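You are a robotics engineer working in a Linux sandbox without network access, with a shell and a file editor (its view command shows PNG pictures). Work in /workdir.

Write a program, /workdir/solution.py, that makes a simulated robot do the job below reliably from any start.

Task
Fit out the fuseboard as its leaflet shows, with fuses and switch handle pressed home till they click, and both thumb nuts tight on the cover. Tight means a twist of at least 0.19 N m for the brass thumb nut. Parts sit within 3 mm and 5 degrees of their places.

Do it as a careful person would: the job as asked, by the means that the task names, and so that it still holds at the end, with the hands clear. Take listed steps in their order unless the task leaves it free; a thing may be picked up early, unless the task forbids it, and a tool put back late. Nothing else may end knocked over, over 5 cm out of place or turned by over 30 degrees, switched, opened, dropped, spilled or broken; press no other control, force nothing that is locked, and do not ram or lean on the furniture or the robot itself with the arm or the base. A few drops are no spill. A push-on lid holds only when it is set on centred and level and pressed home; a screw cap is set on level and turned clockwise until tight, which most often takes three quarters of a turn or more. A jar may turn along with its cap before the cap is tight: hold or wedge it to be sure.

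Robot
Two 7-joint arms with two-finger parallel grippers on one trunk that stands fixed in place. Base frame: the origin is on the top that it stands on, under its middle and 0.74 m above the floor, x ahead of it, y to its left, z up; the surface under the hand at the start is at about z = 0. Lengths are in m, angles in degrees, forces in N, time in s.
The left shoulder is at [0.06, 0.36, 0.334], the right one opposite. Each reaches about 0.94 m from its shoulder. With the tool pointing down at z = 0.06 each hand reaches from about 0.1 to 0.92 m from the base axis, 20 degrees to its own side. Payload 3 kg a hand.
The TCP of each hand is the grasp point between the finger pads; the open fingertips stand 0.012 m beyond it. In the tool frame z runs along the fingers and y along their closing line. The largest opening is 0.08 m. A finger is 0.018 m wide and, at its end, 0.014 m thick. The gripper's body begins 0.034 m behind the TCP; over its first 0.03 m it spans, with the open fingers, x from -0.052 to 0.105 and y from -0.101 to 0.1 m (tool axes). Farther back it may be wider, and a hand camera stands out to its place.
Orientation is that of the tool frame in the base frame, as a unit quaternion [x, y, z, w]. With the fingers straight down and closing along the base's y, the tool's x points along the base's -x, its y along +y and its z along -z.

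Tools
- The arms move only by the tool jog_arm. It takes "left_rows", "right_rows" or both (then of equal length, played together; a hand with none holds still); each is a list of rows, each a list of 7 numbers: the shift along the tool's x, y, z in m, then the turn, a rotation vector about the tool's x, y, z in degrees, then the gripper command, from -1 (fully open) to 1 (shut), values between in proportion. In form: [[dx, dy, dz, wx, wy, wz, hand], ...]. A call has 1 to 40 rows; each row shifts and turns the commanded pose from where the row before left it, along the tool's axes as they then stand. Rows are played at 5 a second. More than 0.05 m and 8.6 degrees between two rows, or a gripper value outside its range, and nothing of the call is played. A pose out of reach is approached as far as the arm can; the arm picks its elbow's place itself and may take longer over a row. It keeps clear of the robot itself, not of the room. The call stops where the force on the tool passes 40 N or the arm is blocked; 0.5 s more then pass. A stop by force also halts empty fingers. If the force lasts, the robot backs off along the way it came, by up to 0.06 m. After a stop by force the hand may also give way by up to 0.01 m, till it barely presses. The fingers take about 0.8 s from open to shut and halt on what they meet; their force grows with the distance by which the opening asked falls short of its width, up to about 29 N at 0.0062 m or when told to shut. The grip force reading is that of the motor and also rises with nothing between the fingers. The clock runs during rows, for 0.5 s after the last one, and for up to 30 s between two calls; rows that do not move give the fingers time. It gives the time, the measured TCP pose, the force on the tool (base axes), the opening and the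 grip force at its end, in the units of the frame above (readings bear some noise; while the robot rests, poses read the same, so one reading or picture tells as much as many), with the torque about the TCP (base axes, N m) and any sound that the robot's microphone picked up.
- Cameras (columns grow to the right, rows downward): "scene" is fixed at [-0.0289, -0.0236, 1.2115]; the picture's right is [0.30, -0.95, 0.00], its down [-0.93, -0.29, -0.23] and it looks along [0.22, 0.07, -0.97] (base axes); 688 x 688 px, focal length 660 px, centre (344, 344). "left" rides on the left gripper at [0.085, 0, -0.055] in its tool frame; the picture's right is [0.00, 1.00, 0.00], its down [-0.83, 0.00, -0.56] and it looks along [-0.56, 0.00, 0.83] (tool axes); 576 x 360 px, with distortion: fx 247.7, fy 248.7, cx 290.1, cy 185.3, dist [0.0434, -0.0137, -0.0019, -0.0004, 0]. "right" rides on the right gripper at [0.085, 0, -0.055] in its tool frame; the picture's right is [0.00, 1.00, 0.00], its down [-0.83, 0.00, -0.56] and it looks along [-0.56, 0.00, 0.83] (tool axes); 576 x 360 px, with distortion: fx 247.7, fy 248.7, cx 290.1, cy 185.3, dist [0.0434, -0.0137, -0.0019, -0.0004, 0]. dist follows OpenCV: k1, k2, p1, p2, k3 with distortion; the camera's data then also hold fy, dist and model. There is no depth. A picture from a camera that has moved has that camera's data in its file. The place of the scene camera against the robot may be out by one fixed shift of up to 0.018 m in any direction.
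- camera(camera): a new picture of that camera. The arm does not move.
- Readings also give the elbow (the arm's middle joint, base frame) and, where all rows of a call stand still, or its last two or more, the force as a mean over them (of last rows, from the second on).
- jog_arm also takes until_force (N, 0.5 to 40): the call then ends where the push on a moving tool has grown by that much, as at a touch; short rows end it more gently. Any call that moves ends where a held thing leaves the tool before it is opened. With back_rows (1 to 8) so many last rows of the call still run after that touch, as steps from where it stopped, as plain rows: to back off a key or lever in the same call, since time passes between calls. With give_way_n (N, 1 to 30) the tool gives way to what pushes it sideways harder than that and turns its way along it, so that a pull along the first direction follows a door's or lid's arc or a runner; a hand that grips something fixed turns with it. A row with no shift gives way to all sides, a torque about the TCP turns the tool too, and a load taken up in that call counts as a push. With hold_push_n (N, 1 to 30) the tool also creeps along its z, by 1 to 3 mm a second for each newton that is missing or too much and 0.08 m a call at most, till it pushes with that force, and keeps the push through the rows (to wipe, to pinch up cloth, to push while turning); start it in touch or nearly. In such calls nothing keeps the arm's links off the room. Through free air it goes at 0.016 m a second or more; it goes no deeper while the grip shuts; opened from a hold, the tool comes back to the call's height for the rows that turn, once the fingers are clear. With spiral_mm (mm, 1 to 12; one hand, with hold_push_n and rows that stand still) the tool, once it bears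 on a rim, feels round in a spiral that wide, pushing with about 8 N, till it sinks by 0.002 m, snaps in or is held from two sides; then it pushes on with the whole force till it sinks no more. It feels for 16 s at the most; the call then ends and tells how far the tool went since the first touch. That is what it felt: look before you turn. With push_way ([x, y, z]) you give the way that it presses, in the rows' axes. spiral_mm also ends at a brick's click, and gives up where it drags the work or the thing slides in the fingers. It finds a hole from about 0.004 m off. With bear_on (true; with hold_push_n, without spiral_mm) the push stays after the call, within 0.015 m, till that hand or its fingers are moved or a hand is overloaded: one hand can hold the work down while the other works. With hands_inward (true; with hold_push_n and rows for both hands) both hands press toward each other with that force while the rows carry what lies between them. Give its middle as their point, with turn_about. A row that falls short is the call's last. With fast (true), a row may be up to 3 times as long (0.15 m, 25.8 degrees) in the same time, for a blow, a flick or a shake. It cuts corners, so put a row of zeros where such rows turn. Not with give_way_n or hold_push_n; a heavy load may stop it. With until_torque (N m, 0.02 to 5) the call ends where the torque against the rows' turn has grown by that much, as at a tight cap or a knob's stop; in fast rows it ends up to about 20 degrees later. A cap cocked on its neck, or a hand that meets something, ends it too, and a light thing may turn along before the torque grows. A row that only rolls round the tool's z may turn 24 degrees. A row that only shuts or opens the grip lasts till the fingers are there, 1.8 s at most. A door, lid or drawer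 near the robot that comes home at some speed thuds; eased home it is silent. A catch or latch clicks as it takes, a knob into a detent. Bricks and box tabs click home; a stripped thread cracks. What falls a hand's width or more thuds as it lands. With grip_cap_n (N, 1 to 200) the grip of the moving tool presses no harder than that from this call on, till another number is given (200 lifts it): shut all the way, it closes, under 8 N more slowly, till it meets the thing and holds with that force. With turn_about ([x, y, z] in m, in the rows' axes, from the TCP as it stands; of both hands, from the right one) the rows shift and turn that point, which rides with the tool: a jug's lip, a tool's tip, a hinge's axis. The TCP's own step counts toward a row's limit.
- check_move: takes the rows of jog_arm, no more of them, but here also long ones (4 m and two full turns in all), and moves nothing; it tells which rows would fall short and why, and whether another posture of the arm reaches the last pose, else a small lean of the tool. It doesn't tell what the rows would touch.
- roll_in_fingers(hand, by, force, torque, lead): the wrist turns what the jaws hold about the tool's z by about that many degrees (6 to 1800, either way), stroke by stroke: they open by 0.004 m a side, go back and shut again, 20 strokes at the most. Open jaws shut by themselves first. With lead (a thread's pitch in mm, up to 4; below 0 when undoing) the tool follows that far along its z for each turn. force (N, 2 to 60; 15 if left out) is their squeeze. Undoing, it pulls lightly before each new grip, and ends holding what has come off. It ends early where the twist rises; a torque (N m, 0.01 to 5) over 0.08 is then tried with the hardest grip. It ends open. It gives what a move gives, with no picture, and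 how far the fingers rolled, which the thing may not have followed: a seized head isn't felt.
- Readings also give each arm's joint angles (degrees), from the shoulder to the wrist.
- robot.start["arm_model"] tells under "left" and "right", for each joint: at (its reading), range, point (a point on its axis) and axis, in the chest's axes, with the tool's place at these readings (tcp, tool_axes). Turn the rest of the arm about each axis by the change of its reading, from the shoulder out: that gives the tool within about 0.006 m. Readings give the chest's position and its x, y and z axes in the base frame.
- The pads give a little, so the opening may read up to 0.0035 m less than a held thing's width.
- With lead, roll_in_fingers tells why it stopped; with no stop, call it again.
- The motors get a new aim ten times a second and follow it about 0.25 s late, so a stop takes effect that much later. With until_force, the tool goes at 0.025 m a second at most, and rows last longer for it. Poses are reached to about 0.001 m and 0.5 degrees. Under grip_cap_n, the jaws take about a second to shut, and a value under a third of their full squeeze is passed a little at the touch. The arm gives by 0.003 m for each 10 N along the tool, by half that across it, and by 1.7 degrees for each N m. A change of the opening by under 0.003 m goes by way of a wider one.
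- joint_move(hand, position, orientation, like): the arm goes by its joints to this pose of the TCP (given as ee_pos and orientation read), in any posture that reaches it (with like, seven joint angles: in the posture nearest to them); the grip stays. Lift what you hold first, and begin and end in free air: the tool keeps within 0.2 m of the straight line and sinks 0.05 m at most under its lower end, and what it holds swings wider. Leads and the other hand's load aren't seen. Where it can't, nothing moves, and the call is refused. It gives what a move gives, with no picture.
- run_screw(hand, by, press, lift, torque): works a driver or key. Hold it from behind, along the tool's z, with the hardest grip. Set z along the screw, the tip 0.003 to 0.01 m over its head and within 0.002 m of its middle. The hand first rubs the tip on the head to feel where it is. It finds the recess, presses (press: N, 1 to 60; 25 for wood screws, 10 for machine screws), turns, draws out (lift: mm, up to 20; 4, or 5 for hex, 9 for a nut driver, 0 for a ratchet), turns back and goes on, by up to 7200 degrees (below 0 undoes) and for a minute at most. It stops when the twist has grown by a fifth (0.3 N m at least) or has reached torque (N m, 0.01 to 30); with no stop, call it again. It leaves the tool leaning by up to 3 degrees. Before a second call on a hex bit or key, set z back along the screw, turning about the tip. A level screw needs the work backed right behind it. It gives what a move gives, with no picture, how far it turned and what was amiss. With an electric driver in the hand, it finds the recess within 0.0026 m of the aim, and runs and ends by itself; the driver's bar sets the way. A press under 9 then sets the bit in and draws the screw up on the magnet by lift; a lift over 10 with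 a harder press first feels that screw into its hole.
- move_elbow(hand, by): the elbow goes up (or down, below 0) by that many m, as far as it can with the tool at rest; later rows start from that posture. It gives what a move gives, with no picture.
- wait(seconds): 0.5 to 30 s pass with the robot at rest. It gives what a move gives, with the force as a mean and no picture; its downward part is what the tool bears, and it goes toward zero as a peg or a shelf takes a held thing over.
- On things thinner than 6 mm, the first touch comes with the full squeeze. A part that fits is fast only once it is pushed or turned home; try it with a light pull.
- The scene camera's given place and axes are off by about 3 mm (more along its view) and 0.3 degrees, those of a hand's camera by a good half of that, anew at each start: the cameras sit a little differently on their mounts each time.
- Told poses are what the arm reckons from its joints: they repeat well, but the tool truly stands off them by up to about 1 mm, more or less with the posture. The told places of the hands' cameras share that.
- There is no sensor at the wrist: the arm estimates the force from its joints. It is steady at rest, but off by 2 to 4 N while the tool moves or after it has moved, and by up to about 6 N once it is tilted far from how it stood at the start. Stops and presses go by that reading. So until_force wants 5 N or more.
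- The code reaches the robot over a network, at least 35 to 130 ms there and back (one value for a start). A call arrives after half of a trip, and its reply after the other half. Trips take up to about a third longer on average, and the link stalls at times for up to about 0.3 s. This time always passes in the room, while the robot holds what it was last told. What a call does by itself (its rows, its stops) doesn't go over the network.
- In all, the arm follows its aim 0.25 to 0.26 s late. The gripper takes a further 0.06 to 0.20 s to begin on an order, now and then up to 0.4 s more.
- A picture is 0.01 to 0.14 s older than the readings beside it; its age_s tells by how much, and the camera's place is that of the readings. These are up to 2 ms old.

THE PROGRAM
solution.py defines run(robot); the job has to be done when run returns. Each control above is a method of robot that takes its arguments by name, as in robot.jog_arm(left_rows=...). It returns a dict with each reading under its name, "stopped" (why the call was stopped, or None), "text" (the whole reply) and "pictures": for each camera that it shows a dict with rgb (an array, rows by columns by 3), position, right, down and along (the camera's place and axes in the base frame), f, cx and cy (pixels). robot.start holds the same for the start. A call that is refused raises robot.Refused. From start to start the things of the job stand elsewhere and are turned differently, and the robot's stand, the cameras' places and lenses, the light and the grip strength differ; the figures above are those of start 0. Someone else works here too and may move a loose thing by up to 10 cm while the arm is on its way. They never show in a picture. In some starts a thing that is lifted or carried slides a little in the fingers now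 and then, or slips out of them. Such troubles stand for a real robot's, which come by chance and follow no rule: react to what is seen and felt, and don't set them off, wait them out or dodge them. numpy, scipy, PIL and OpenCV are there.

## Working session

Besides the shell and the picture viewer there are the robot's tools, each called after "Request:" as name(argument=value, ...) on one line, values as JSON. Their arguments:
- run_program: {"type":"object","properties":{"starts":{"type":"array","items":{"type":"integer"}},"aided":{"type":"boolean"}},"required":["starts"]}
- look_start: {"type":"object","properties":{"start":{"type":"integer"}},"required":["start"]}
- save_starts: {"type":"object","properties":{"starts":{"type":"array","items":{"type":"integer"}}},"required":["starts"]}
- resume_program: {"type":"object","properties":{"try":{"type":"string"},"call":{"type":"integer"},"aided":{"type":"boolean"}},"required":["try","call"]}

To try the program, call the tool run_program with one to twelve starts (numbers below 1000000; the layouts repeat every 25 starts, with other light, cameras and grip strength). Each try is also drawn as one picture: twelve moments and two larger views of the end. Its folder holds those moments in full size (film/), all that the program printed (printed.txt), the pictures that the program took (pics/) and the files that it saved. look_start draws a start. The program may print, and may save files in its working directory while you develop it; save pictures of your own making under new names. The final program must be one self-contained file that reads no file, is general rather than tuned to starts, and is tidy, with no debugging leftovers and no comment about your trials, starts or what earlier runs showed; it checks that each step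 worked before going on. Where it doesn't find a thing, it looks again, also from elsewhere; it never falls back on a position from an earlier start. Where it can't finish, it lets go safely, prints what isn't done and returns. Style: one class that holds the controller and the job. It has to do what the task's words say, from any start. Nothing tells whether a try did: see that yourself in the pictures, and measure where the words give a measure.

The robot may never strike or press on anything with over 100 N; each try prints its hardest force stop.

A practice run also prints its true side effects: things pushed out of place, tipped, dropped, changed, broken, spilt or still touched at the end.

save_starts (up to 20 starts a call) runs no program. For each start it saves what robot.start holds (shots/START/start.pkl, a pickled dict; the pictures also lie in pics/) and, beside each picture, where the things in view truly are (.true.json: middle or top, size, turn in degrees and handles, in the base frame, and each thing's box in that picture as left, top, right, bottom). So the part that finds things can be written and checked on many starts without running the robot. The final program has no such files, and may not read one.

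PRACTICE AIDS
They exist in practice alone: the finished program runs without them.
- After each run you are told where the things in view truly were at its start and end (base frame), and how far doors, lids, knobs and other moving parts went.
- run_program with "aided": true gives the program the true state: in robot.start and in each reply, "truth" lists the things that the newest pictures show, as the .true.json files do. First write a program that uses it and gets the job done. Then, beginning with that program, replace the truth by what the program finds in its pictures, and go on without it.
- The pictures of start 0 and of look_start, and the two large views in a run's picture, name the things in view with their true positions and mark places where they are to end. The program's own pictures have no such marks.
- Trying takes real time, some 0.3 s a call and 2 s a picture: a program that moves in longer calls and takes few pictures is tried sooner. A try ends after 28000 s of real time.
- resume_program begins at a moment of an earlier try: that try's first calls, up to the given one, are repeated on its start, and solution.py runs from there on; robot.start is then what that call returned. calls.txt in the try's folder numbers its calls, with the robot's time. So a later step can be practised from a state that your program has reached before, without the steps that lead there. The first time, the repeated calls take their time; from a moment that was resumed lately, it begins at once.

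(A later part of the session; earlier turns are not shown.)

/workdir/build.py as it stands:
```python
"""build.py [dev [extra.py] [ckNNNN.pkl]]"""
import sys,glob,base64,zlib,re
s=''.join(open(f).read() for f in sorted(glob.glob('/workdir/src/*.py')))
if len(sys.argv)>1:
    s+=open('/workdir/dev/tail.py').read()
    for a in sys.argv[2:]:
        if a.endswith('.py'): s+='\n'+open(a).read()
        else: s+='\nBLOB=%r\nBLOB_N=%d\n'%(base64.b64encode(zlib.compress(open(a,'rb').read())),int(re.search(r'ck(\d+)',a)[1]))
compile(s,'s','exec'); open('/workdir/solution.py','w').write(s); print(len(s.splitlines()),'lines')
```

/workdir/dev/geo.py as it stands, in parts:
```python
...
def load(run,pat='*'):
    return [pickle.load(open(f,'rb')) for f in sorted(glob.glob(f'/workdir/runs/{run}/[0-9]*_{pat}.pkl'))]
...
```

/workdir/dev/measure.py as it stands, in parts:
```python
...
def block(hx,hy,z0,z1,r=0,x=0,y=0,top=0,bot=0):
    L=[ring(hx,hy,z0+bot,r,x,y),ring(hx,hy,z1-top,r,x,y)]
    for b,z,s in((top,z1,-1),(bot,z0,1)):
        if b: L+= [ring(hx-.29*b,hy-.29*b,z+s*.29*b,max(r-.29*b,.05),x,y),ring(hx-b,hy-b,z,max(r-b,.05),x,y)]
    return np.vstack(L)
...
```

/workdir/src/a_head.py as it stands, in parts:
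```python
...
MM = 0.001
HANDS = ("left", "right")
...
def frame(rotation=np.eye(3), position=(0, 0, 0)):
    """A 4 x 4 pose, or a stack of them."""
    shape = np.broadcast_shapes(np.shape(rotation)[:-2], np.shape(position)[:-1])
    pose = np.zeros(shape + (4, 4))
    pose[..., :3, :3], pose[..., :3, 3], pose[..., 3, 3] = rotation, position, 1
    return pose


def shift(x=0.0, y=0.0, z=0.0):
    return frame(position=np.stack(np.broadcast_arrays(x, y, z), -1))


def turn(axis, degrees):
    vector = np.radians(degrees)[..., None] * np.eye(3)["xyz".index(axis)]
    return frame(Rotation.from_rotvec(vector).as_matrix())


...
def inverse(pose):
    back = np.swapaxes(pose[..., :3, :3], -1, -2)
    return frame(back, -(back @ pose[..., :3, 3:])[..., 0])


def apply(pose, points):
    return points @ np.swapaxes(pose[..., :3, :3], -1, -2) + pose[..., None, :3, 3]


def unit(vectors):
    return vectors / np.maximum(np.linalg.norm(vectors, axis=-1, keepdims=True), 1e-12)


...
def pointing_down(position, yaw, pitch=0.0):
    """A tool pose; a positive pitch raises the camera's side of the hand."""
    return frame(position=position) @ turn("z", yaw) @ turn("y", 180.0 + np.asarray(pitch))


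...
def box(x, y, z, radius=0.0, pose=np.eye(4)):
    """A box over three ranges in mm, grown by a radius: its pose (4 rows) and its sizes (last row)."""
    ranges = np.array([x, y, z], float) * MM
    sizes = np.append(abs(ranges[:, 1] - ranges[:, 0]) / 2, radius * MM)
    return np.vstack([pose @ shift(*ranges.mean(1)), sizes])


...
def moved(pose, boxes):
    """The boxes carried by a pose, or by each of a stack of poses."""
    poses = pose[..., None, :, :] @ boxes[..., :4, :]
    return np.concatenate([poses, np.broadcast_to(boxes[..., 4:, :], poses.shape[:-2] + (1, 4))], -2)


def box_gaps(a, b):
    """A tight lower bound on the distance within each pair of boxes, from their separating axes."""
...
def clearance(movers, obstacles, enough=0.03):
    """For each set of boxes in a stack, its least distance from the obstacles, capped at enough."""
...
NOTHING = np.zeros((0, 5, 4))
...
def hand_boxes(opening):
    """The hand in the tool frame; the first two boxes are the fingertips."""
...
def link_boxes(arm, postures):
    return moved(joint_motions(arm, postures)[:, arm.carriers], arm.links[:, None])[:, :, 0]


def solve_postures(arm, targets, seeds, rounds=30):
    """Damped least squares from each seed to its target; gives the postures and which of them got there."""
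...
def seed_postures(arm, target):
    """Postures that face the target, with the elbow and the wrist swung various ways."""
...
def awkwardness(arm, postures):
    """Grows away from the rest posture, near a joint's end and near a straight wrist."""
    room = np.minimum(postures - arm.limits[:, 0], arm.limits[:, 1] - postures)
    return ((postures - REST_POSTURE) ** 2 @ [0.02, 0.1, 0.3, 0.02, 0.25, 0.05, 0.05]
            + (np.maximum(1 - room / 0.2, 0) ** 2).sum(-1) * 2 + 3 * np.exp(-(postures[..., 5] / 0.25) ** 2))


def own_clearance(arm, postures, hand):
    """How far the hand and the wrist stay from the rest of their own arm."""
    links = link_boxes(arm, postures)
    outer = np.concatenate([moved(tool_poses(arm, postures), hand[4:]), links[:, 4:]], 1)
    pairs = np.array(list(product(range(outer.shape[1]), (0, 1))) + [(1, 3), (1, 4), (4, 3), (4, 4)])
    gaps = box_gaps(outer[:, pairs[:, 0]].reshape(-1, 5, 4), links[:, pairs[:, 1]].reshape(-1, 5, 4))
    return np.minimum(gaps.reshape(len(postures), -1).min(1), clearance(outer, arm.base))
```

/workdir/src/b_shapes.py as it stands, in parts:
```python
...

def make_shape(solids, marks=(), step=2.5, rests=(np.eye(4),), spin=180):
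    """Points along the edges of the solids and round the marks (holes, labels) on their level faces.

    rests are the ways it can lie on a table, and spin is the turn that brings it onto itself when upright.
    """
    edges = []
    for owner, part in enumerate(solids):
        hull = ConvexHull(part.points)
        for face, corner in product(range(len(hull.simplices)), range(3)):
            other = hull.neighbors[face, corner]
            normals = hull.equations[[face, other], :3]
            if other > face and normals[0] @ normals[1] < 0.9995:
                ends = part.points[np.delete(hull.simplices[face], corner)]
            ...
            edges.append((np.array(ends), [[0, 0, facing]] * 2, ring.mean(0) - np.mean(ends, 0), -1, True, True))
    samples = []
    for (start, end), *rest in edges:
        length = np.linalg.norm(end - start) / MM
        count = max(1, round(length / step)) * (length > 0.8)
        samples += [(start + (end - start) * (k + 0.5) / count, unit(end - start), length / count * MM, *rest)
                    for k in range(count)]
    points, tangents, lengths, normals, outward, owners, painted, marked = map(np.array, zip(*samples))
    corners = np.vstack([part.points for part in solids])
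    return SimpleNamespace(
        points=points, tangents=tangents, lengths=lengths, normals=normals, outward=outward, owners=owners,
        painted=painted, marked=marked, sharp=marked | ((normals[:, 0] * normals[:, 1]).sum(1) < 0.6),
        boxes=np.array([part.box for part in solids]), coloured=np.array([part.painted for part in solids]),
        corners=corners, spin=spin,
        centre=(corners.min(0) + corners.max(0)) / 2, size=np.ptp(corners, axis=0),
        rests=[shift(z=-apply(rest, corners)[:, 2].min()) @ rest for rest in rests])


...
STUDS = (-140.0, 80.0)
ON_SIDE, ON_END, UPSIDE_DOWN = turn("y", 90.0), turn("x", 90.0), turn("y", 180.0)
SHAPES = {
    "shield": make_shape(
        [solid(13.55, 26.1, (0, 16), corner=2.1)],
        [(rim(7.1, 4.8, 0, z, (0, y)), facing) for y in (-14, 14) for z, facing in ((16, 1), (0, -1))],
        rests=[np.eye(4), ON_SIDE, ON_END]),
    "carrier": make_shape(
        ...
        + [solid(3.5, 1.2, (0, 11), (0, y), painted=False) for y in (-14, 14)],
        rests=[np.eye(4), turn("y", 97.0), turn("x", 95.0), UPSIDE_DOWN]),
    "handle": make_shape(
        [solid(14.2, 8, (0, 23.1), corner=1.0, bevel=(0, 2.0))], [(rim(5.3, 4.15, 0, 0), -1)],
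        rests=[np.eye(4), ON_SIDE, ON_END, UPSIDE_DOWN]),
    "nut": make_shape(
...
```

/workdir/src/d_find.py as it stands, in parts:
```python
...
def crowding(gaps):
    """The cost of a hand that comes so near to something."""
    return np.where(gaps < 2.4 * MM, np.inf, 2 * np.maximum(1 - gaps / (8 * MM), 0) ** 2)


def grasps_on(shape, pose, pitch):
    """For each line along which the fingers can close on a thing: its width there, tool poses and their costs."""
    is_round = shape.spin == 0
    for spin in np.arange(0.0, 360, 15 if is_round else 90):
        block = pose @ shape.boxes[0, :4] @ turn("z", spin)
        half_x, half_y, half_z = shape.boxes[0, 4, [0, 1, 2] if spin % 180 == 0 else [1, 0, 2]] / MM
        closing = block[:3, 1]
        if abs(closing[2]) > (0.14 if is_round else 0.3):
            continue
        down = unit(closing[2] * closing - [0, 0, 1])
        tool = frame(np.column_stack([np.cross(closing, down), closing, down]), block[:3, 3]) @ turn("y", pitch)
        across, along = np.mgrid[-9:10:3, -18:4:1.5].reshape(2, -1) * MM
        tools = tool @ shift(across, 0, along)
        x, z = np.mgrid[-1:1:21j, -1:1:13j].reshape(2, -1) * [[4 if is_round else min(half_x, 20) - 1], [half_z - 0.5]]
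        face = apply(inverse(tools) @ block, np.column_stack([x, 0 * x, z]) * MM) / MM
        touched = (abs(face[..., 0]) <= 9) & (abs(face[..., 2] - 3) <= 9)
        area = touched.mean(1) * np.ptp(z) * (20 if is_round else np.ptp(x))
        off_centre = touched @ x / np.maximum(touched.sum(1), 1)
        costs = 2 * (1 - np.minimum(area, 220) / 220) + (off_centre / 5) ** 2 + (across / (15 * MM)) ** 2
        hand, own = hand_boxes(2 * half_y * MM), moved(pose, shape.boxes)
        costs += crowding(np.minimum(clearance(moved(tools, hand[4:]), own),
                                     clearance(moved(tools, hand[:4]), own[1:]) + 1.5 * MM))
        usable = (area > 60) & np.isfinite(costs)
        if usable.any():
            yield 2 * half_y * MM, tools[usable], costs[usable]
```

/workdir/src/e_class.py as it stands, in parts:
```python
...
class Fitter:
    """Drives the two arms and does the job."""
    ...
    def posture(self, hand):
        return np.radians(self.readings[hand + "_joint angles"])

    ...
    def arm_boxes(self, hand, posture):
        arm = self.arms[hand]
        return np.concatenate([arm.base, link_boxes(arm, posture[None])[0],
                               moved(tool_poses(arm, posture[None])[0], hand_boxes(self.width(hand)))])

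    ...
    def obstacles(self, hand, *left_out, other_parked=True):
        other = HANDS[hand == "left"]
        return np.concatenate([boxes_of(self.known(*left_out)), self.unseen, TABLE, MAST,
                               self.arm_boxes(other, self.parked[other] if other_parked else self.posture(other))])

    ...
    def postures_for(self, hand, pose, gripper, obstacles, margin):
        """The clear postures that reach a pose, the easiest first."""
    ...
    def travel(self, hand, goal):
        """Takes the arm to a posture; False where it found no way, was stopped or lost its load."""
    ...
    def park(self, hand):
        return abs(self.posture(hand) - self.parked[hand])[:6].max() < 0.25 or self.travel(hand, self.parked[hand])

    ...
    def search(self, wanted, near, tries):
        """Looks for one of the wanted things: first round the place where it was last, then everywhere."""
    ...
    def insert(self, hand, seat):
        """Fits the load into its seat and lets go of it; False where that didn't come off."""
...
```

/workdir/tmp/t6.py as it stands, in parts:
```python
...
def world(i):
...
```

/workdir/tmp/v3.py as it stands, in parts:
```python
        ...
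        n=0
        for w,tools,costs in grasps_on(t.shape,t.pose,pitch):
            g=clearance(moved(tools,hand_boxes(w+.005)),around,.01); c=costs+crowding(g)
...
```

```bash
cd /workdir; cp -r src tmp/src_bak1; python - <<'E'
import re
def sub(f,a,b,n=1):
    s=open(f).read(); assert s.count(a)>=1,(f,a[:60]); open(f,'w').write(s.replace(a,b) if n==0 else s.replace(a,b,n))
# ---- grips
sub('src/b_shapes.py','''def make_shape(solids, marks=(), step=2.5, rests=(np.eye(4),), spin=180):
    """Points along the edges of the solids and round the marks (holes, labels) on their level faces.

    rests are the ways it can lie on a table, and spin is the turn that brings it onto itself when upright.
    """''','''def grips_on(block, turns, boxes, spare):
    """The ways to pinch a block: a frame whose y is the closing line, half sizes in mm, and what juts out there."""
    for turned in turns:
        pose, half = block[:4] @ turned, block[4, abs(turned[:3, :3]).argmax(0)]
        local = moved(inverse(pose), boxes)
        reach = abs(local[:, 1, 3]) + (abs(local[:, 1, :3]) * local[:, 4, :3]).sum(1)
        jutting = (reach > half[1] + 0.2 * MM) & (abs(boxes - block).max((1, 2)) > 0)
        yield SimpleNamespace(pose=pose, half=half / MM, jutting=jutting, spare=spare)


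def make_shape(solids, marks=(), step=2.5, rests=(np.eye(4),), spin=180, spare_grips=()):
    """Points along the edges of the solids and round the marks (holes, labels) on their level faces.

    rests are the ways it can lie on a table, and spin is the turn that brings it onto itself when upright.
    It is held by the sides of its first solid; spare_grips are blocks and turns that serve only to shift it.
    """''')
sub('src/b_shapes.py','''    corners = np.vstack([part.points for part in solids])
    return SimpleNamespace(''','''    corners, boxes = np.vstack([part.points for part in solids]), np.array([part.box for part in solids])
    grips = list(grips_on(boxes[0], SIDES if spin else turn("z", np.arange(0.0, 360, 15)), boxes, False))
    grips += [grip for block, turns in spare_grips for grip in grips_on(block, turns, boxes, True)]
    return SimpleNamespace(''')
sub('src/b_shapes.py','''        boxes=np.array([part.box for part in solids]), coloured=np.array([part.painted for part in solids]),
        corners=corners, spin=spin,''','''        boxes=boxes, coloured=np.array([part.painted for part in solids]), corners=corners, spin=spin, grips=grips,''')
sub('src/b_shapes.py','''turn("y", 180.0)
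SHAPES''','''turn("y", 180.0)
SIDES, TOP_AND_FOOT = turn("z", np.arange(0.0, 360, 90)), turn("x", np.array([90.0, -90.0]))
SHAPES''')
sub('src/b_shapes.py','''        rests=[np.eye(4), ON_SIDE, ON_END]),''','''        rests=[np.eye(4), ON_SIDE, ON_END], spare_grips=[(box((-13.5, 13.5), (-26, 26), (0, 16)), TOP_AND_FOOT)]),''')
sub('src/b_shapes.py','''turn("x", 95.0), UPSIDE_DOWN]),''','''turn("x", 95.0), UPSIDE_DOWN],
        spare_grips=[(box((-11.55, 11.55), (-22, 22), (11, 20)), SIDES),
                     (box((-8.9, 8.9), (-20, 20), (11, 38.8)), TOP_AND_FOOT)]),''')
sub('src/b_shapes.py','''        rests=[np.eye(4), ON_SIDE, ON_END, UPSIDE_DOWN]),''','''        rests=[np.eye(4), ON_SIDE, ON_END, UPSIDE_DOWN],
        spare_grips=[(box((-14, 14), (-8, 8), (0, 23.1)), TOP_AND_FOOT)]),''')
s=open('src/d_find.py').read()
i=s.index('def grasps_on')
s=s[:i]+'''def grasps_on(shape, pose, pitch, spare):
    """For each line along which the fingers can close on a thing: its width there, tool poses and their costs."""
    is_round, own = shape.spin == 0, moved(pose, shape.boxes)
    for grip in shape.grips:
        block, (half_x, half_y, half_z) = pose @ grip.pose, grip.half
        closing = block[:3, 1]
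        if abs(closing[2]) > (0.14 if is_round else 0.3) or grip.spare and not spare:
            continue
        down = unit(closing[2] * closing - [0, 0, 1])
        tool = frame(np.column_stack([np.cross(closing, down), closing, down]), block[:3, 3]) @ turn("y", pitch)
        across, along = np.mgrid[-9:10:1.5, -18:4:1.5].reshape(2, -1) * MM
        tools = tool @ shift(across, 0, along)
        x, z = np.mgrid[-1:1:21j, -1:1:13j].reshape(2, -1) * [[4 if is_round else min(half_x, 20) - 1], [half_z - 0.5]]
        face = apply(inverse(tools) @ block, np.column_stack([x, 0 * x, z]) * MM) / MM
        touched = (abs(face[..., 0]) <= 9) & (abs(face[..., 2] - 3) <= 9)
        area = touched.mean(1) * np.ptp(z) * (20 if is_round else np.ptp(x))
        off_centre = touched @ x / np.maximum(touched.sum(1), 1)
        costs = 2 * (1 - np.minimum(area, 220) / 220) + (off_centre / 5) ** 2 + (across / (15 * MM)) ** 2 + grip.spare
        hand = hand_boxes(2 * half_y * MM)
        costs += crowding(np.minimum(clearance(moved(tools, hand[4:]), own),
                                     clearance(moved(tools, hand[:4]), own[grip.jutting]) + 1.5 * MM))
        usable = (area > 60) & np.isfinite(costs)
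        if usable.any():
            yield 2 * half_y * MM, tools[usable], costs[usable]
'''
open('src/d_find.py','w').write(s)
E
sed -i 's/grasps_on(t.shape,t.pose,pitch)/grasps_on(t.shape,t.pose,pitch,True)/' tmp/v1.py tmp/v3.py
export OMP_NUM_THREADS=1 OPENBLAS_NUM_THREADS=1; timeout 550 python tmp/v1.py | grep -v '^[0-9].*xx' | cut -c1-150
```

```text
1 carrier [0.161 0.264 0.014] low corner 0.2 up [ 0.898 -0.422 -0.122] base [0.06 0.36]
     0:2 10:2 -10:1 20:1 -20:1r 28:1r -28:1r 33:1r -33:0 40:1lr 48:0 52:0 56:0 10
2 carrier [0.328 0.101 0.024] low corner 0.4 up [ 0.929  0.359 -0.087] base [0.06 0.36]
     0:2lrlr 10:2lrlr -10:2lrr 20:1lr -20:2lrlr 28:1lr -28:1r 33:1lr -33:1r 40:1lr 48:1lr 52:1lr 56:0 10
2 nut [ 0.219 -0.325  0.   ] low corner 0.2 up [-0. -0.  1.] base [0.06 0.36]
     0:1 10:6 -10:1 20:0 -20:0 28:0 -28:0 33:0 -33:0 40:0 48:0 52:0 56:0 10
4 carrier [0.102 0.477 0.014] low corner -0.2 up [-0.836  0.535 -0.122] base [0.06 0.36]
     0:1 10:0 -10:1 20:1 -20:1 28:1 -28:1 33:1 -33:1 40:1 48:1l 52:1l 56:1l 10
5 carrier [0.266 0.374 0.014] low corner 0.1 up [-0.555 -0.823 -0.122] base [0.06 0.36]
     0:2 10:2 -10:1 20:1r -20:0 28:1r -28:0 33:0 -33:0 40:0 48:0 52:0 56:0 10
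9 carrier [0.276 0.443 0.013] low corner -0.3 up [-0.76  -0.638 -0.122] base [0.06 0.36]
     0:2 10:2 -10:1 20:2 -20:1 28:2l -28:2l 33:1l -33:1l 40:1l 48:1 52:1 56:1 10
17 carrier [0.37  0.409 0.014] low corner 0.3 up [-0.756 -0.644 -0.122] base [0.06 0.36]
     0:2 10:2ll -10:2ll 20:1l -20:1 28:1lr -28:1lr 33:1lr -33:0 40:1lr 48:0 52:0 56:0 10
17 carrier [0.356 0.495 0.014] low corner 0.2 up [ 0.231 -0.965 -0.122] base [0.06 0.36]
     0:4ll 10:4lll -10:4ll 20:3lll -20:3ll 28:2ll -28:2l 33:2ll -33:2ll 40:1 48:0 52:0 56:0 10
21 carrier [0.233 0.37  0.014] low corner 0.0 up [-0.866  0.485 -0.122] base [0.06 0.36]
     0:3 10:3 -10:4 20:3 -20:3 28:3 -28:3r 33:2 -33:0 40:2lr 48:1l 52:1l 56:0 10
19 shield [ 0.205 -0.286  0.   ] low corner 0.2 up [0. 0. 1.] base [0.06 0.36]
     0:1 10:2 -10:0 20:1 -20:0 28:1 -28:0 33:0 -33:0 40:0 48:0 52:0 56:0 10
20 shield [ 0.211 -0.304 -0.001] low corner -0.7 up [ 0. -0.  1.] base [0.06 0.36]
     0:2 10:1 -10:0 20:1 -20:0 28:1 -28:0 33:1 -33:0 40:0 48:0 52:0 56:0 10
14 carrier [0.21  0.108 0.014] low corner 0.3 up [-0.049 -0.991 -0.122] base [0.06 0.36]
     0:2rr 10:1l -10:1lr 20:1lr -20:1lr 28:1lr -28:1lr 33:1lr -33:0 40:1lr 48:0 52:0 56:0 10
```

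```bash
cd /workdir; export OMP_NUM_THREADS=1 OPENBLAS_NUM_THREADS=1; cat > tmp/v4.py <<'E'
import sys; sys.path.insert(0,'tmp')
from t6 import *
f=world(5); arm=f.arms['left']; rng=np.random.default_rng(0)
for tilt in (0,15,30):
  print('tilt',tilt,'  r:',*['%9.2f'%r for r in (.12,.15,.18,.21,.24,.27,.30)])
  for z in (.015,.035,.055,.08,.12,.185,.25):
    s='%.3f      '%z
    for r in (.12,.15,.18,.21,.24,.27,.30):
        P=shift(.06+r,.36,z)@turn('y',tilt)@pointing_down((0,0,0),0.)
        seeds=np.vstack([seed_postures(arm,P),rng.uniform(*arm.limits.T,(60,7))]); q,ok=solve_postures(arm,P,seeds,50); own=ok[:11].any(); q=q[ok]
        q=q[own_clearance(arm,q,hand_boxes(.04)[:6])>-.003] if len(q) else q
        if len(q): b=q[awkwardness(arm,q).argmin()]; s+=' %s%3.0f/%4.0f'%(' ' if own else '*',np.degrees(b[3]),np.degrees(b[4]))
        else: s+='         -'
    print(s)
E
timeout 550 python tmp/v4.py
```

```text
tilt 0   r:      0.12      0.15      0.18      0.21      0.24      0.27      0.30Traceback (most recent call last):
  File "/workdir/tmp/v4.py", line 11, in <module>
    q=q[own_clearance(arm,q,hand_boxes(.04)[:6])>-.003] if len(q) else q
        ~~~~~~~~~~~~~^^^^^^^^^^^^^^^^^^^^^^^^^^^
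  File "/workdir/src/a_head.py", line 274, in own_clearance
    gaps = box_gaps(outer[:, pairs[:, 0]].reshape(-1, 5, 4), links[:, pairs[:, 1]].reshape(-1, 5, 4))
                    ~~~~~^^^^^^^^^^^^^^^^
IndexError: index 4 is out of bounds for axis 1 with size 4
```

```bash
cd /workdir; export OMP_NUM_THREADS=1 OPENBLAS_NUM_THREADS=1; sed -i 's/hand_boxes(.04)\[:6\]/hand_boxes(.04)/; s/pointing_down((0,0,0),0.)/pointing_down((0,0,0),180.)/' tmp/v4.py; timeout 550 python tmp/v4.py
```

```text
tilt 0   r:      0.12      0.15      0.18      0.21      0.24      0.27      0.30
0.015               -  171/-140  170/-126  169/-112  168/-106  163/ -98  159/ -91
0.035               -  169/-152  166/-142  162/-134  170/-100  166/ -92  150/-114
0.055               -  172/-143  167/-139  165/-126  162/-115  168/ -90  148/-126
0.080               -         -  166/ 151  161/-149  157/-141  152/-136  166/ -78
0.120               -  171/-161  168/-145  162/-148  159/-132  172/ -83  167/ -75
0.185               -         -         -         -         - *170/ -78  167/ -68
0.250               -         -         -         - *171/ -56  167/ -60  166/ -39
tilt 15   r:      0.12      0.15      0.18      0.21      0.24      0.27      0.30
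0.015        167/-127  167/-103  157/-122  171/ -61  168/ -49  163/ -45  158/ -43
0.035        167/-135  163/-125  156/-134  171/ -71  165/ -77  166/ -34  162/ -21
0.055        168/-137  163/-134  154/-152  149/ 152 *166/ -81  168/  -0  163/  -0
0.080        166/-153  162/-146  155/-156 *172/ -90 *167/ -81  169/  -1  164/   0
0.120               -         -         -         - *167/ -79  169/  -0  164/   0
0.185               -         -         - *171/ -60  168/ -52  167/ -13  162/   1
0.250               -         - *170/ -46  168/ -40  166/ -24  163/  -9  158/   0
tilt 30   r:      0.12      0.15      0.18      0.21      0.24      0.27      0.30
0.015        154/-135  168/ -88  169/ -36  166/ -13  161/  -0  156/  -5  151/  -0
0.035        154/ 147 *171/ -70  168/ -58  168/  -0  163/  -0  157/  -4  152/  -0
0.055       *154/-162 *171/ -84 *166/ -78  169/  -0  163/  -0  158/  -0  153/  -0
0.080               - *172/ -80 *171/ -51  169/  -0  164/   0  159/  -0  153/  -0
0.120               -         - *168/ -67  170/   1  164/   0  159/  -0  154/   0
0.185               - *171/ -53  169/ -43  168/  -7  163/  -1  157/  -2  152/  -1
0.250               -  167/ -37  166/ -21  163/  -7  158/  -6  153/   0  148/   0
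```

```bash
cd /workdir; cat > dev/x_self.py <<'E'
def experiment(robot):
    f = Fitter(robot); R = robot._r; out = []
    f.park("right"); f.park("left")
    def probe(hand, poses, tag):
        rows = []; at = f.tool(hand)
        for p in poses:
            m = inverse(at) @ p; rows.append([*m[:3, 3].tolist(), *Rotation.from_matrix(m[:3, :3]).as_rotvec(degrees=True).tolist(), 0.0]); at = p
        try: t = R.check_move(**{hand + "_rows": rows})["text"]
        except R.Refused as e: t = "REFUSED " + str(e)
        out.append(dict(tag=tag, hand=hand, poses=poses, text=t, q={h: f.posture(h) for h in HANDS}))
    f.unseen = NOTHING
    f.grip("left", 0.04)
    for yaw in (0, -90, 180, 90):
        p = pointing_down((0.4, -0.25, 0.33), yaw)
        q = f.postures_for("left", p, hand_boxes(.04), f.obstacles("left"), 0.01); f.travel("left", q[0])
        for z, pitch in product((0.02, 0.06, 0.12, 0.185), (0, 20, -20)):
            probe("left", [pointing_down((0.06 + r * np.cos(.4), -0.36 + r * np.sin(.4), z), yaw + 23, pitch) for r in np.arange(0.36, 0.07, -0.01)], ("far", yaw, z, pitch))
    for yaw in (0, -90, 180, 90):
        p = pointing_down((0.45, 0.36, 0.33), yaw)
        q = f.postures_for("left", p, hand_boxes(.04), f.obstacles("left"), 0.01); f.travel("left", q[0])
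        for z, tilt in product((0.02, 0.06, 0.12, 0.185), (0, 15, 30, 45)):
            probe("left", [shift(0.06 + r, 0.36, z) @ turn("y", tilt) @ pointing_down((0, 0, 0), yaw) for r in np.arange(0.36, 0.07, -0.01)], ("own", yaw, z, tilt))
    pickle.dump((out, f.arms), open("probe.pkl", "wb"))
E
python build.py dev dev/x_self.py
```

```text
1670 lines
```

Request:
run_program(starts=[19], aided=true)

```text
start 19: the program ran to its end; ended at 47 s after 125 calls; force stops 0; side effects: none; picture: runs/019_start19/film.png
truly, at the start (base frame, m): spare fuseboard middle [0.335, -0.1, 0.06], turned -90.0 degrees; red fuse shield middle [0.311, -0.371, 0.008], turned 100.0 degrees; blue fuse shield middle [0.203, -0.464, 0.008], turned 66.0 degrees; white fuse shield middle [0.204, -0.286, 0.008], turned -70.0 degrees; green fuse shield middle [0.388, -0.333, 0.008], turned -147.0 degrees; white fuse shield middle [0.299, -0.453, 0.008], turned -43.0 degrees; yellow fuse shield middle [0.491, -0.229, 0.008], turned -70.0 degrees; clear fuse cover middle [0.509, 0.28, 0.033], turned 19.0 degrees; red fuse carrier middle [0.183, 0.033, 0.02], turned -94.0 degrees; blue fuse carrier middle [0.185, -0.072, 0.02], turned 53.0 degrees; white fuse carrier middle [0.504, 0.136, 0.02], turned 100.0 degrees; green fuse carrier middle [0.142, 0.159, 0.02], turned 65.0 degrees; white fuse carrier middle [0.378, 0.119, 0.02], turned -66.0 degrees; yellow fuse carrier middle [0.425, 0.424, 0.02], turned 52.0 degrees; main switch handle middle [0.566, -0.328, 0.012], turned 48.0 degrees; brass thumb nut middle [0.52, -0.325, 0.007], turned -177.0 degrees
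truly, at the end (base frame, m): spare fuseboard middle [0.335, -0.1, 0.06], turned -90.0 degrees; red fuse shield middle [0.311, -0.371, 0.008], turned 100.0 degrees; blue fuse shield middle [0.203, -0.464, 0.008], turned 66.0 degrees; white fuse shield middle [0.204, -0.286, 0.008], turned -70.0 degrees; green fuse shield middle [0.388, -0.333, 0.008], turned -147.0 degrees; white fuse shield middle [0.299, -0.453, 0.008], turned -43.0 degrees; yellow fuse shield middle [0.491, -0.229, 0.008], turned -70.0 degrees; clear fuse cover middle [0.509, 0.28, 0.033], turned 19.0 degrees; red fuse carrier middle [0.183, 0.033, 0.02], turned -94.0 degrees; blue fuse carrier middle [0.185, -0.072, 0.02], turned 53.0 degrees; white fuse carrier middle [0.504, 0.136, 0.02], turned 100.0 degrees; green fuse carrier middle [0.142, 0.159, 0.02], turned 65.0 degrees; white fuse carrier middle [0.378, 0.119, 0.02], turned -66.0 degrees; yellow fuse carrier middle [0.425, 0.424, 0.02], turned 52.0 degrees; main switch handle middle [0.566, -0.328, 0.012], turned 48.0 degrees; brass thumb nut middle [0.52, -0.325, 0.007], turned -177.0 degrees
calls 13 clock 46.6 cpu 1
```

```bash
cd /workdir; python - <<'E'
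import pickle
out,arms=pickle.load(open('runs/019_start19/probe.pkl','rb'))
for k in (0,1,15,50,53,60): print(out[k]['tag'],out[k]['text'][:700],'\n')
E
```

```text
('far', 0, 0.02, 0) left hand would fall short: row 17, 18, 19, 20, 21, 22, 23, 24, 25, 26, 27, 28, 29 (row 17: the arm would meet the robot's body; short by 0.011 m and 0.0 degrees; no clear posture reaches the last pose from here) 

('far', 0, 0.02, 20) left hand would fall short: row 20, 21, 22, 23, 24, 25, 26, 27, 28, 29 (row 20: the arm would meet the robot's body; short by 0.011 m and 0.0 degrees; no clear posture reaches the last pose from here) 

('far', -90, 0.06, 0) left hand would fall short: row 17, 18, 19, 20, 21, 22, 23, 24, 25, 26, 27, 28, 29 (row 17: the arm would meet the robot's body; short by 0.007 m and 0.0 degrees; no clear posture reaches the last pose from here) 

('own', 0, 0.02, 30) left hand would fall short: row 21, 22, 23, 24, 25, 26, 27, 28, 29 (row 21: joint 4 at its end (1 is at the shoulder); short by 0.007 m and 0.0 degrees; no clear posture reaches the last pose from here) 

('own', 0, 0.06, 15) left hand would fall short: row 18, 19, 20, 21, 22, 23, 24, 25, 26, 27, 28, 29 (row 18: joint 4 at its end (1 is at the shoulder); short by 0.008 m and 0.0 degrees; no clear posture reaches the last pose from here) 

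('own', 0, 0.185, 0) left hand would fall short: row 11, 12, 13, 14, 15, 16, 17, 18, 19, 20, 21, 22, 23, 24, 25, 26, 27, 28, 29 (row 11: the arm would meet the robot's body; short by 0.004 m and 0.0 degrees; no clear posture reaches the last pose from here) 
```

```bash
cd /workdir; export OMP_NUM_THREADS=1 OPENBLAS_NUM_THREADS=1; cat > tmp/v5.py <<'E'
import sys; sys.path.insert(0,'tmp')
from t6 import *
out,arms=pickle.load(open('runs/019_start19/probe.pkl','rb')); f=world(19); gr=hand_boxes(.04)
rs=np.arange(0.36,0.07,-0.01); last=None; s=''
for o in out:
    m=re.search(r'\(row (\d+): (.*?); short by (\S+) m and (\S+)',o['text']); tag=o['tag']
    if tag[:3]!=last: print(s); s='%s %4d z%.3f '%tag[:3]; last=tag[:3]
    if not m: s+=' | ?'+o['text'][:30]; continue
    k=int(m[1])-1; why='B' if 'body' in m[2] else 'A' if 'other' in m[2] else 'J'+m[2][6] if 'joint' in m[2] else m[2][:10]
    r=rs[k]+float(m[3]); P=shift(*(o['poses'][k-1]-o['poses'][k])[:3,3]*float(m[3])/.01)@o['poses'][k] if k else o['poses'][0]
    s+=' | %3d r%.0f %-2s'%(tag[3],r*1e3,why)
    if tag[0]=='far':
        ob=f.arm_boxes('right',o['q']['right']); G=np.array([[box_gaps(a[None],b[None])[0] for b in ob] for a in moved(P,gr)]); a,b=np.unravel_index(G.argmin(),G.shape)
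        q,ok=solve_postures(arms['left'],P,seed_postures(arms['left'],P)); q=q[ok]; q=q[awkwardness(arms['left'],q).argmin()]
        s+=' g%3.0f (%2d,%d) L%3.0f'%(G.min()*1e3,a,b,clearance(link_boxes(arms['left'],q[None])[:,2:],ob,.1)[0]*1e3)
print(s)
E
python tmp/v5.py
```

```text
far    0 z0.020  |   0 r211 B  g 29 ( 8,0) L 97 |  20 r181 B  g 41 ( 8,1) L100 | -20 r229 B  g  0 ( 9,4) L 70
far    0 z0.060  |   0 r212 B  g 36 ( 9,4) L 80 |  20 r179 A  g 39 ( 8,1) L 86 | -20 r265 A  g  9 ( 9,4) L 69
far    0 z0.120  |   0 r195 A  g 17 ( 9,4) L 56 |  20 r140 A  g  0 ( 8,1) L 47 | -20 r279 A  g 17 ( 9,4) L 61
far    0 z0.185  |   0 r210 A  g  6 ( 7,4) L 75 |  20 r194 A  g  3 ( 8,4) L 97 | -20 r264 A  g 24 ( 9,4) L 54
far  -90 z0.020  |   0 r207 B  g 34 ( 5,0) L 94 |  20 r210 B  g 37 ( 4,0) L 58 | -20 r205 B  g 32 ( 4,0) L100
far  -90 z0.060  |   0 r207 B  g 31 ( 9,4) L 76 |  20 r210 B  g 44 ( 4,0) L 41 | -20 r205 B  g 39 ( 4,0) L100
far  -90 z0.120  |   0 r199 A  g 21 ( 9,4) L 58 |  20 r219 A  g 32 (10,4) L 42 | -20 r195 B  g 11 (10,4) L100
far  -90 z0.185  |   0 r232 A  g 15 ( 5,4) L 90 |  20 r220 A  g -1 ( 5,4) L 60 | -20 r195 A  g-17 (10,4) L100
far  180 z0.020  |   0 r164 A  g  6 ( 9,4) L 69 |  20 r215 A  g -9 ( 9,4) L 67 | -20 r137 B  g 31 ( 6,0) L 79
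far  180 z0.060  |   0 r187 A  g 12 ( 9,4) L 63 |  20 r265 A  g  9 ( 9,4) L 82 | -20 r137 B  g 33 ( 6,0) L 59
far  180 z0.120  |   0 r197 A  g 19 ( 9,4) L 57 |  20 r279 A  g 17 ( 9,4) L 74 | -20 r120 A  g -5 (10,4) L 33
far  180 z0.185  |   0 r210 A  g 17 (10,4) L 75 |  20 r264 A  g 24 ( 9,4) L 66 | -20 r147 A  g -1 (10,4) L 64
far   90 z0.020  |   0 r205 B  g 32 ( 5,0) L 93 |  20 r205 B  g 32 ( 4,0) L100 | -20 r205 B  g 32 ( 4,0) L 54
far   90 z0.060  |   0 r205 B  g 29 ( 9,4) L 75 |  20 r205 B  g 39 ( 4,0) L100 | -20 r210 B  g 44 ( 4,0) L 42
far   90 z0.120  |   0 r196 A  g 18 ( 9,4) L 56 |  20 r196 B  g 15 (10,4) L100 | -20 r220 A  g 30 (10,4) L 43
far   90 z0.185  |   0 r229 A  g 13 ( 5,4) L 88 |  20 r222 A  g  5 ( 5,4) L100 | -20 r236 A  g 14 ( 5,4) L 73
own    0 z0.020  |   0 r212 B  |  15 r190 B  |  30 r167 J4 |  45 r138 B 
own    0 z0.060  |   0 r237 J4 |  15 r198 J4 |  30 r181 J4 |  45 r120 J4
own    0 z0.120  |   0 r264 B  |  15 r214 B  |  30 r160 B  |  45 r131 J4
own    0 z0.185  |   0 r264 B  |  15 r209 B  |  30 r154 B  |  45 r116 B 
own  -90 z0.020  |   0 r212 J4 |  15 r190 B  |  30 r170 J4 |  45 r145 B 
own  -90 z0.060  |   0 r237 J4 |  15 r199 J4 |  30 r181 J4 |  45 r145 B 
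own  -90 z0.120  |   0 r264 B  |  15 r215 B  |  30 r160 B  |  45 r138 B 
own  -90 z0.185  |   0 r264 B  |  15 r209 B  |  30 r154 B  |  45 r116 B 
own  180 z0.020  |   0 r155 B  |  15 r212 B  |  30 r150 J4 |  45 r109 B 
own  180 z0.060  |   0 r288 J4 |  15 r239 J4 |  30 r181 J4 |  45 r120 J4
own  180 z0.120  |   0 r286 J4 |  15 r224 B  |  30 r166 B  |  45 r131 J4
own  180 z0.185  |   0 r278 J4 |  15 r199 B  |  30 r134 B  |  45 r112 J4
own   90 z0.020  |   0 r205 B  |  15 r190 B  |  30 r170 J4 |  45 r146 B 
own   90 z0.060  |   0 r238 J4 |  15 r199 J4 |  30 r181 J4 |  45 r145 B 
own   90 z0.120  |   0 r264 B  |  15 r215 B  |  30 r160 B  |  45 r138 B 
own   90 z0.185  |   0 r264 B  |  15 r209 B  |  30 r154 B  |  45 r116 J4
```

```bash
cd /workdir; export OMP_NUM_THREADS=1 OPENBLAS_NUM_THREADS=1; cat > tmp/v6.py <<'E'
import sys; sys.path.insert(0,'tmp')
from t6 import *
out,arms=pickle.load(open('runs/019_start19/probe.pkl','rb')); f=world(19); gr=hand_boxes(.04); arm=arms['left']
rs=np.arange(0.36,0.07,-0.01); last=None; s=''
for o in out:
    m=re.search(r'\(row (\d+): (.*?); short by (\S+) m and (\S+)',o['text']); tag=o['tag']
    if tag[0]!='own' or tag[1]==90: continue
    if tag[:3]!=last: print(s); s='%s %4d z%.3f '%tag[:3]; last=tag[:3]
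    k=int(m[1])-1; why='B' if 'body' in m[2] else 'A' if 'other' in m[2] else 'J'+m[2][6] if 'joint' in m[2] else m[2][:10]
    r=rs[k]+float(m[3]); P=shift(*(o['poses'][k-1]-o['poses'][k])[:3,3]*float(m[3])/.01)@o['poses'][k] if k else o['poses'][0]
    s+=' |%2d r%.0f %-2s'%(tag[3],r*1e3,why)
    q=o['q']['left'][None]; lim=arm.limits.copy(); arm.limits[3,1]+=.1
    for p in list(o['poses'][:k])+[P]: q,ok=solve_postures(arm,p,q)
    arm.limits[:]=lim
    L=link_boxes(arm,q)[0]; outer=np.concatenate([moved(P,gr),L[3:]]); ob=np.concatenate([arm.base,L[:2]])
    G=np.array([[box_gaps(a[None],b[None])[0] for b in ob] for a in outer]); a,b=np.unravel_index(G.argmin(),G.shape)
    s+=' q4=%3.0f g%3.0f(%2d,%d)'%(np.degrees(q[0,3]),G.min()*1e3,a,b)
print(s)
print([o['text'][-120:] for o in out if 'no clear' not in o['text']][:3])
E
python tmp/v6.py
```

```text
own    0 z0.020  | 0 r212 B  q4=178 g 30( 8,0) |15 r190 B  q4=178 g 41( 8,1) |30 r167 J4 q4=174 g 45(11,5) |45 r138 B  q4=168 g 44( 8,1)
own    0 z0.060  | 0 r237 J4 q4=178 g 27(13,1) |15 r198 J4 q4=178 g 44(11,5) |30 r181 J4 q4=174 g 45(11,5) |45 r120 J4 q4=174 g 26( 8,1)
own    0 z0.120  | 0 r264 B  q4=178 g 44(11,5) |15 r214 B  q4=178 g 44(11,5) |30 r160 B  q4=178 g 39( 8,1) |45 r131 J4 q4=174 g 37( 8,1)
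own    0 z0.185  | 0 r264 B  q4=178 g 44(11,5) |15 r209 B  q4=178 g 44(11,5) |30 r154 B  q4=177 g 33( 8,1) |45 r116 B  q4=175 g 22( 8,1)
own  -90 z0.020  | 0 r212 J4 q4=178 g 39( 5,0) |15 r190 B  q4=178 g 30( 4,0) |30 r170 J4 q4=173 g 29( 4,0) |45 r145 B  q4=167 g 36( 4,0)
own  -90 z0.060  | 0 r237 J4 q4=178 g 44(11,5) |15 r199 J4 q4=178 g 40( 4,0) |30 r181 J4 q4=174 g 45(11,5) |45 r145 B  q4=169 g 40( 4,1)
own  -90 z0.120  | 0 r264 B  q4=178 g 44(11,5) |15 r215 B  q4=178 g 44(11,5) |30 r160 B  q4=178 g 31( 4,1) |45 r138 B  q4=172 g 33( 4,1)
own  -90 z0.185  | 0 r264 B  q4=178 g 44(11,5) |15 r209 B  q4=178 g 44(11,5) |30 r154 B  q4=177 g 25( 4,1) |45 r116 B  q4=175 g 11( 4,1)
own  180 z0.020  | 0 r155 B  q4=178 g 13( 9,4) |15 r212 B  q4=176 g 45(11,5) |30 r150 J4 q4=176 g 44(11,5) |45 r109 B  q4=173 g 24( 0,0)
own  180 z0.060  | 0 r288 J4 q4=174 g 45(11,5) |15 r239 J4 q4=174 g 45(11,5) |30 r181 J4 q4=174 g 45(11,5) |45 r120 J4 q4=174 g 35( 0,0)
own  180 z0.120  | 0 r286 J4 q4=177 g 44(11,5) |15 r224 B  q4=177 g 44(11,5) |30 r166 B  q4=177 g 44(11,5) |45 r131 J4 q4=174 g 45(11,5)
own  180 z0.185  | 0 r278 J4 q4=176 g 44(11,5) |15 r199 B  q4=178 g 44(11,5) |30 r134 B  q4=178 g 44(11,5) |45 r112 J4 q4=175 g 37( 0,1)
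[]
```

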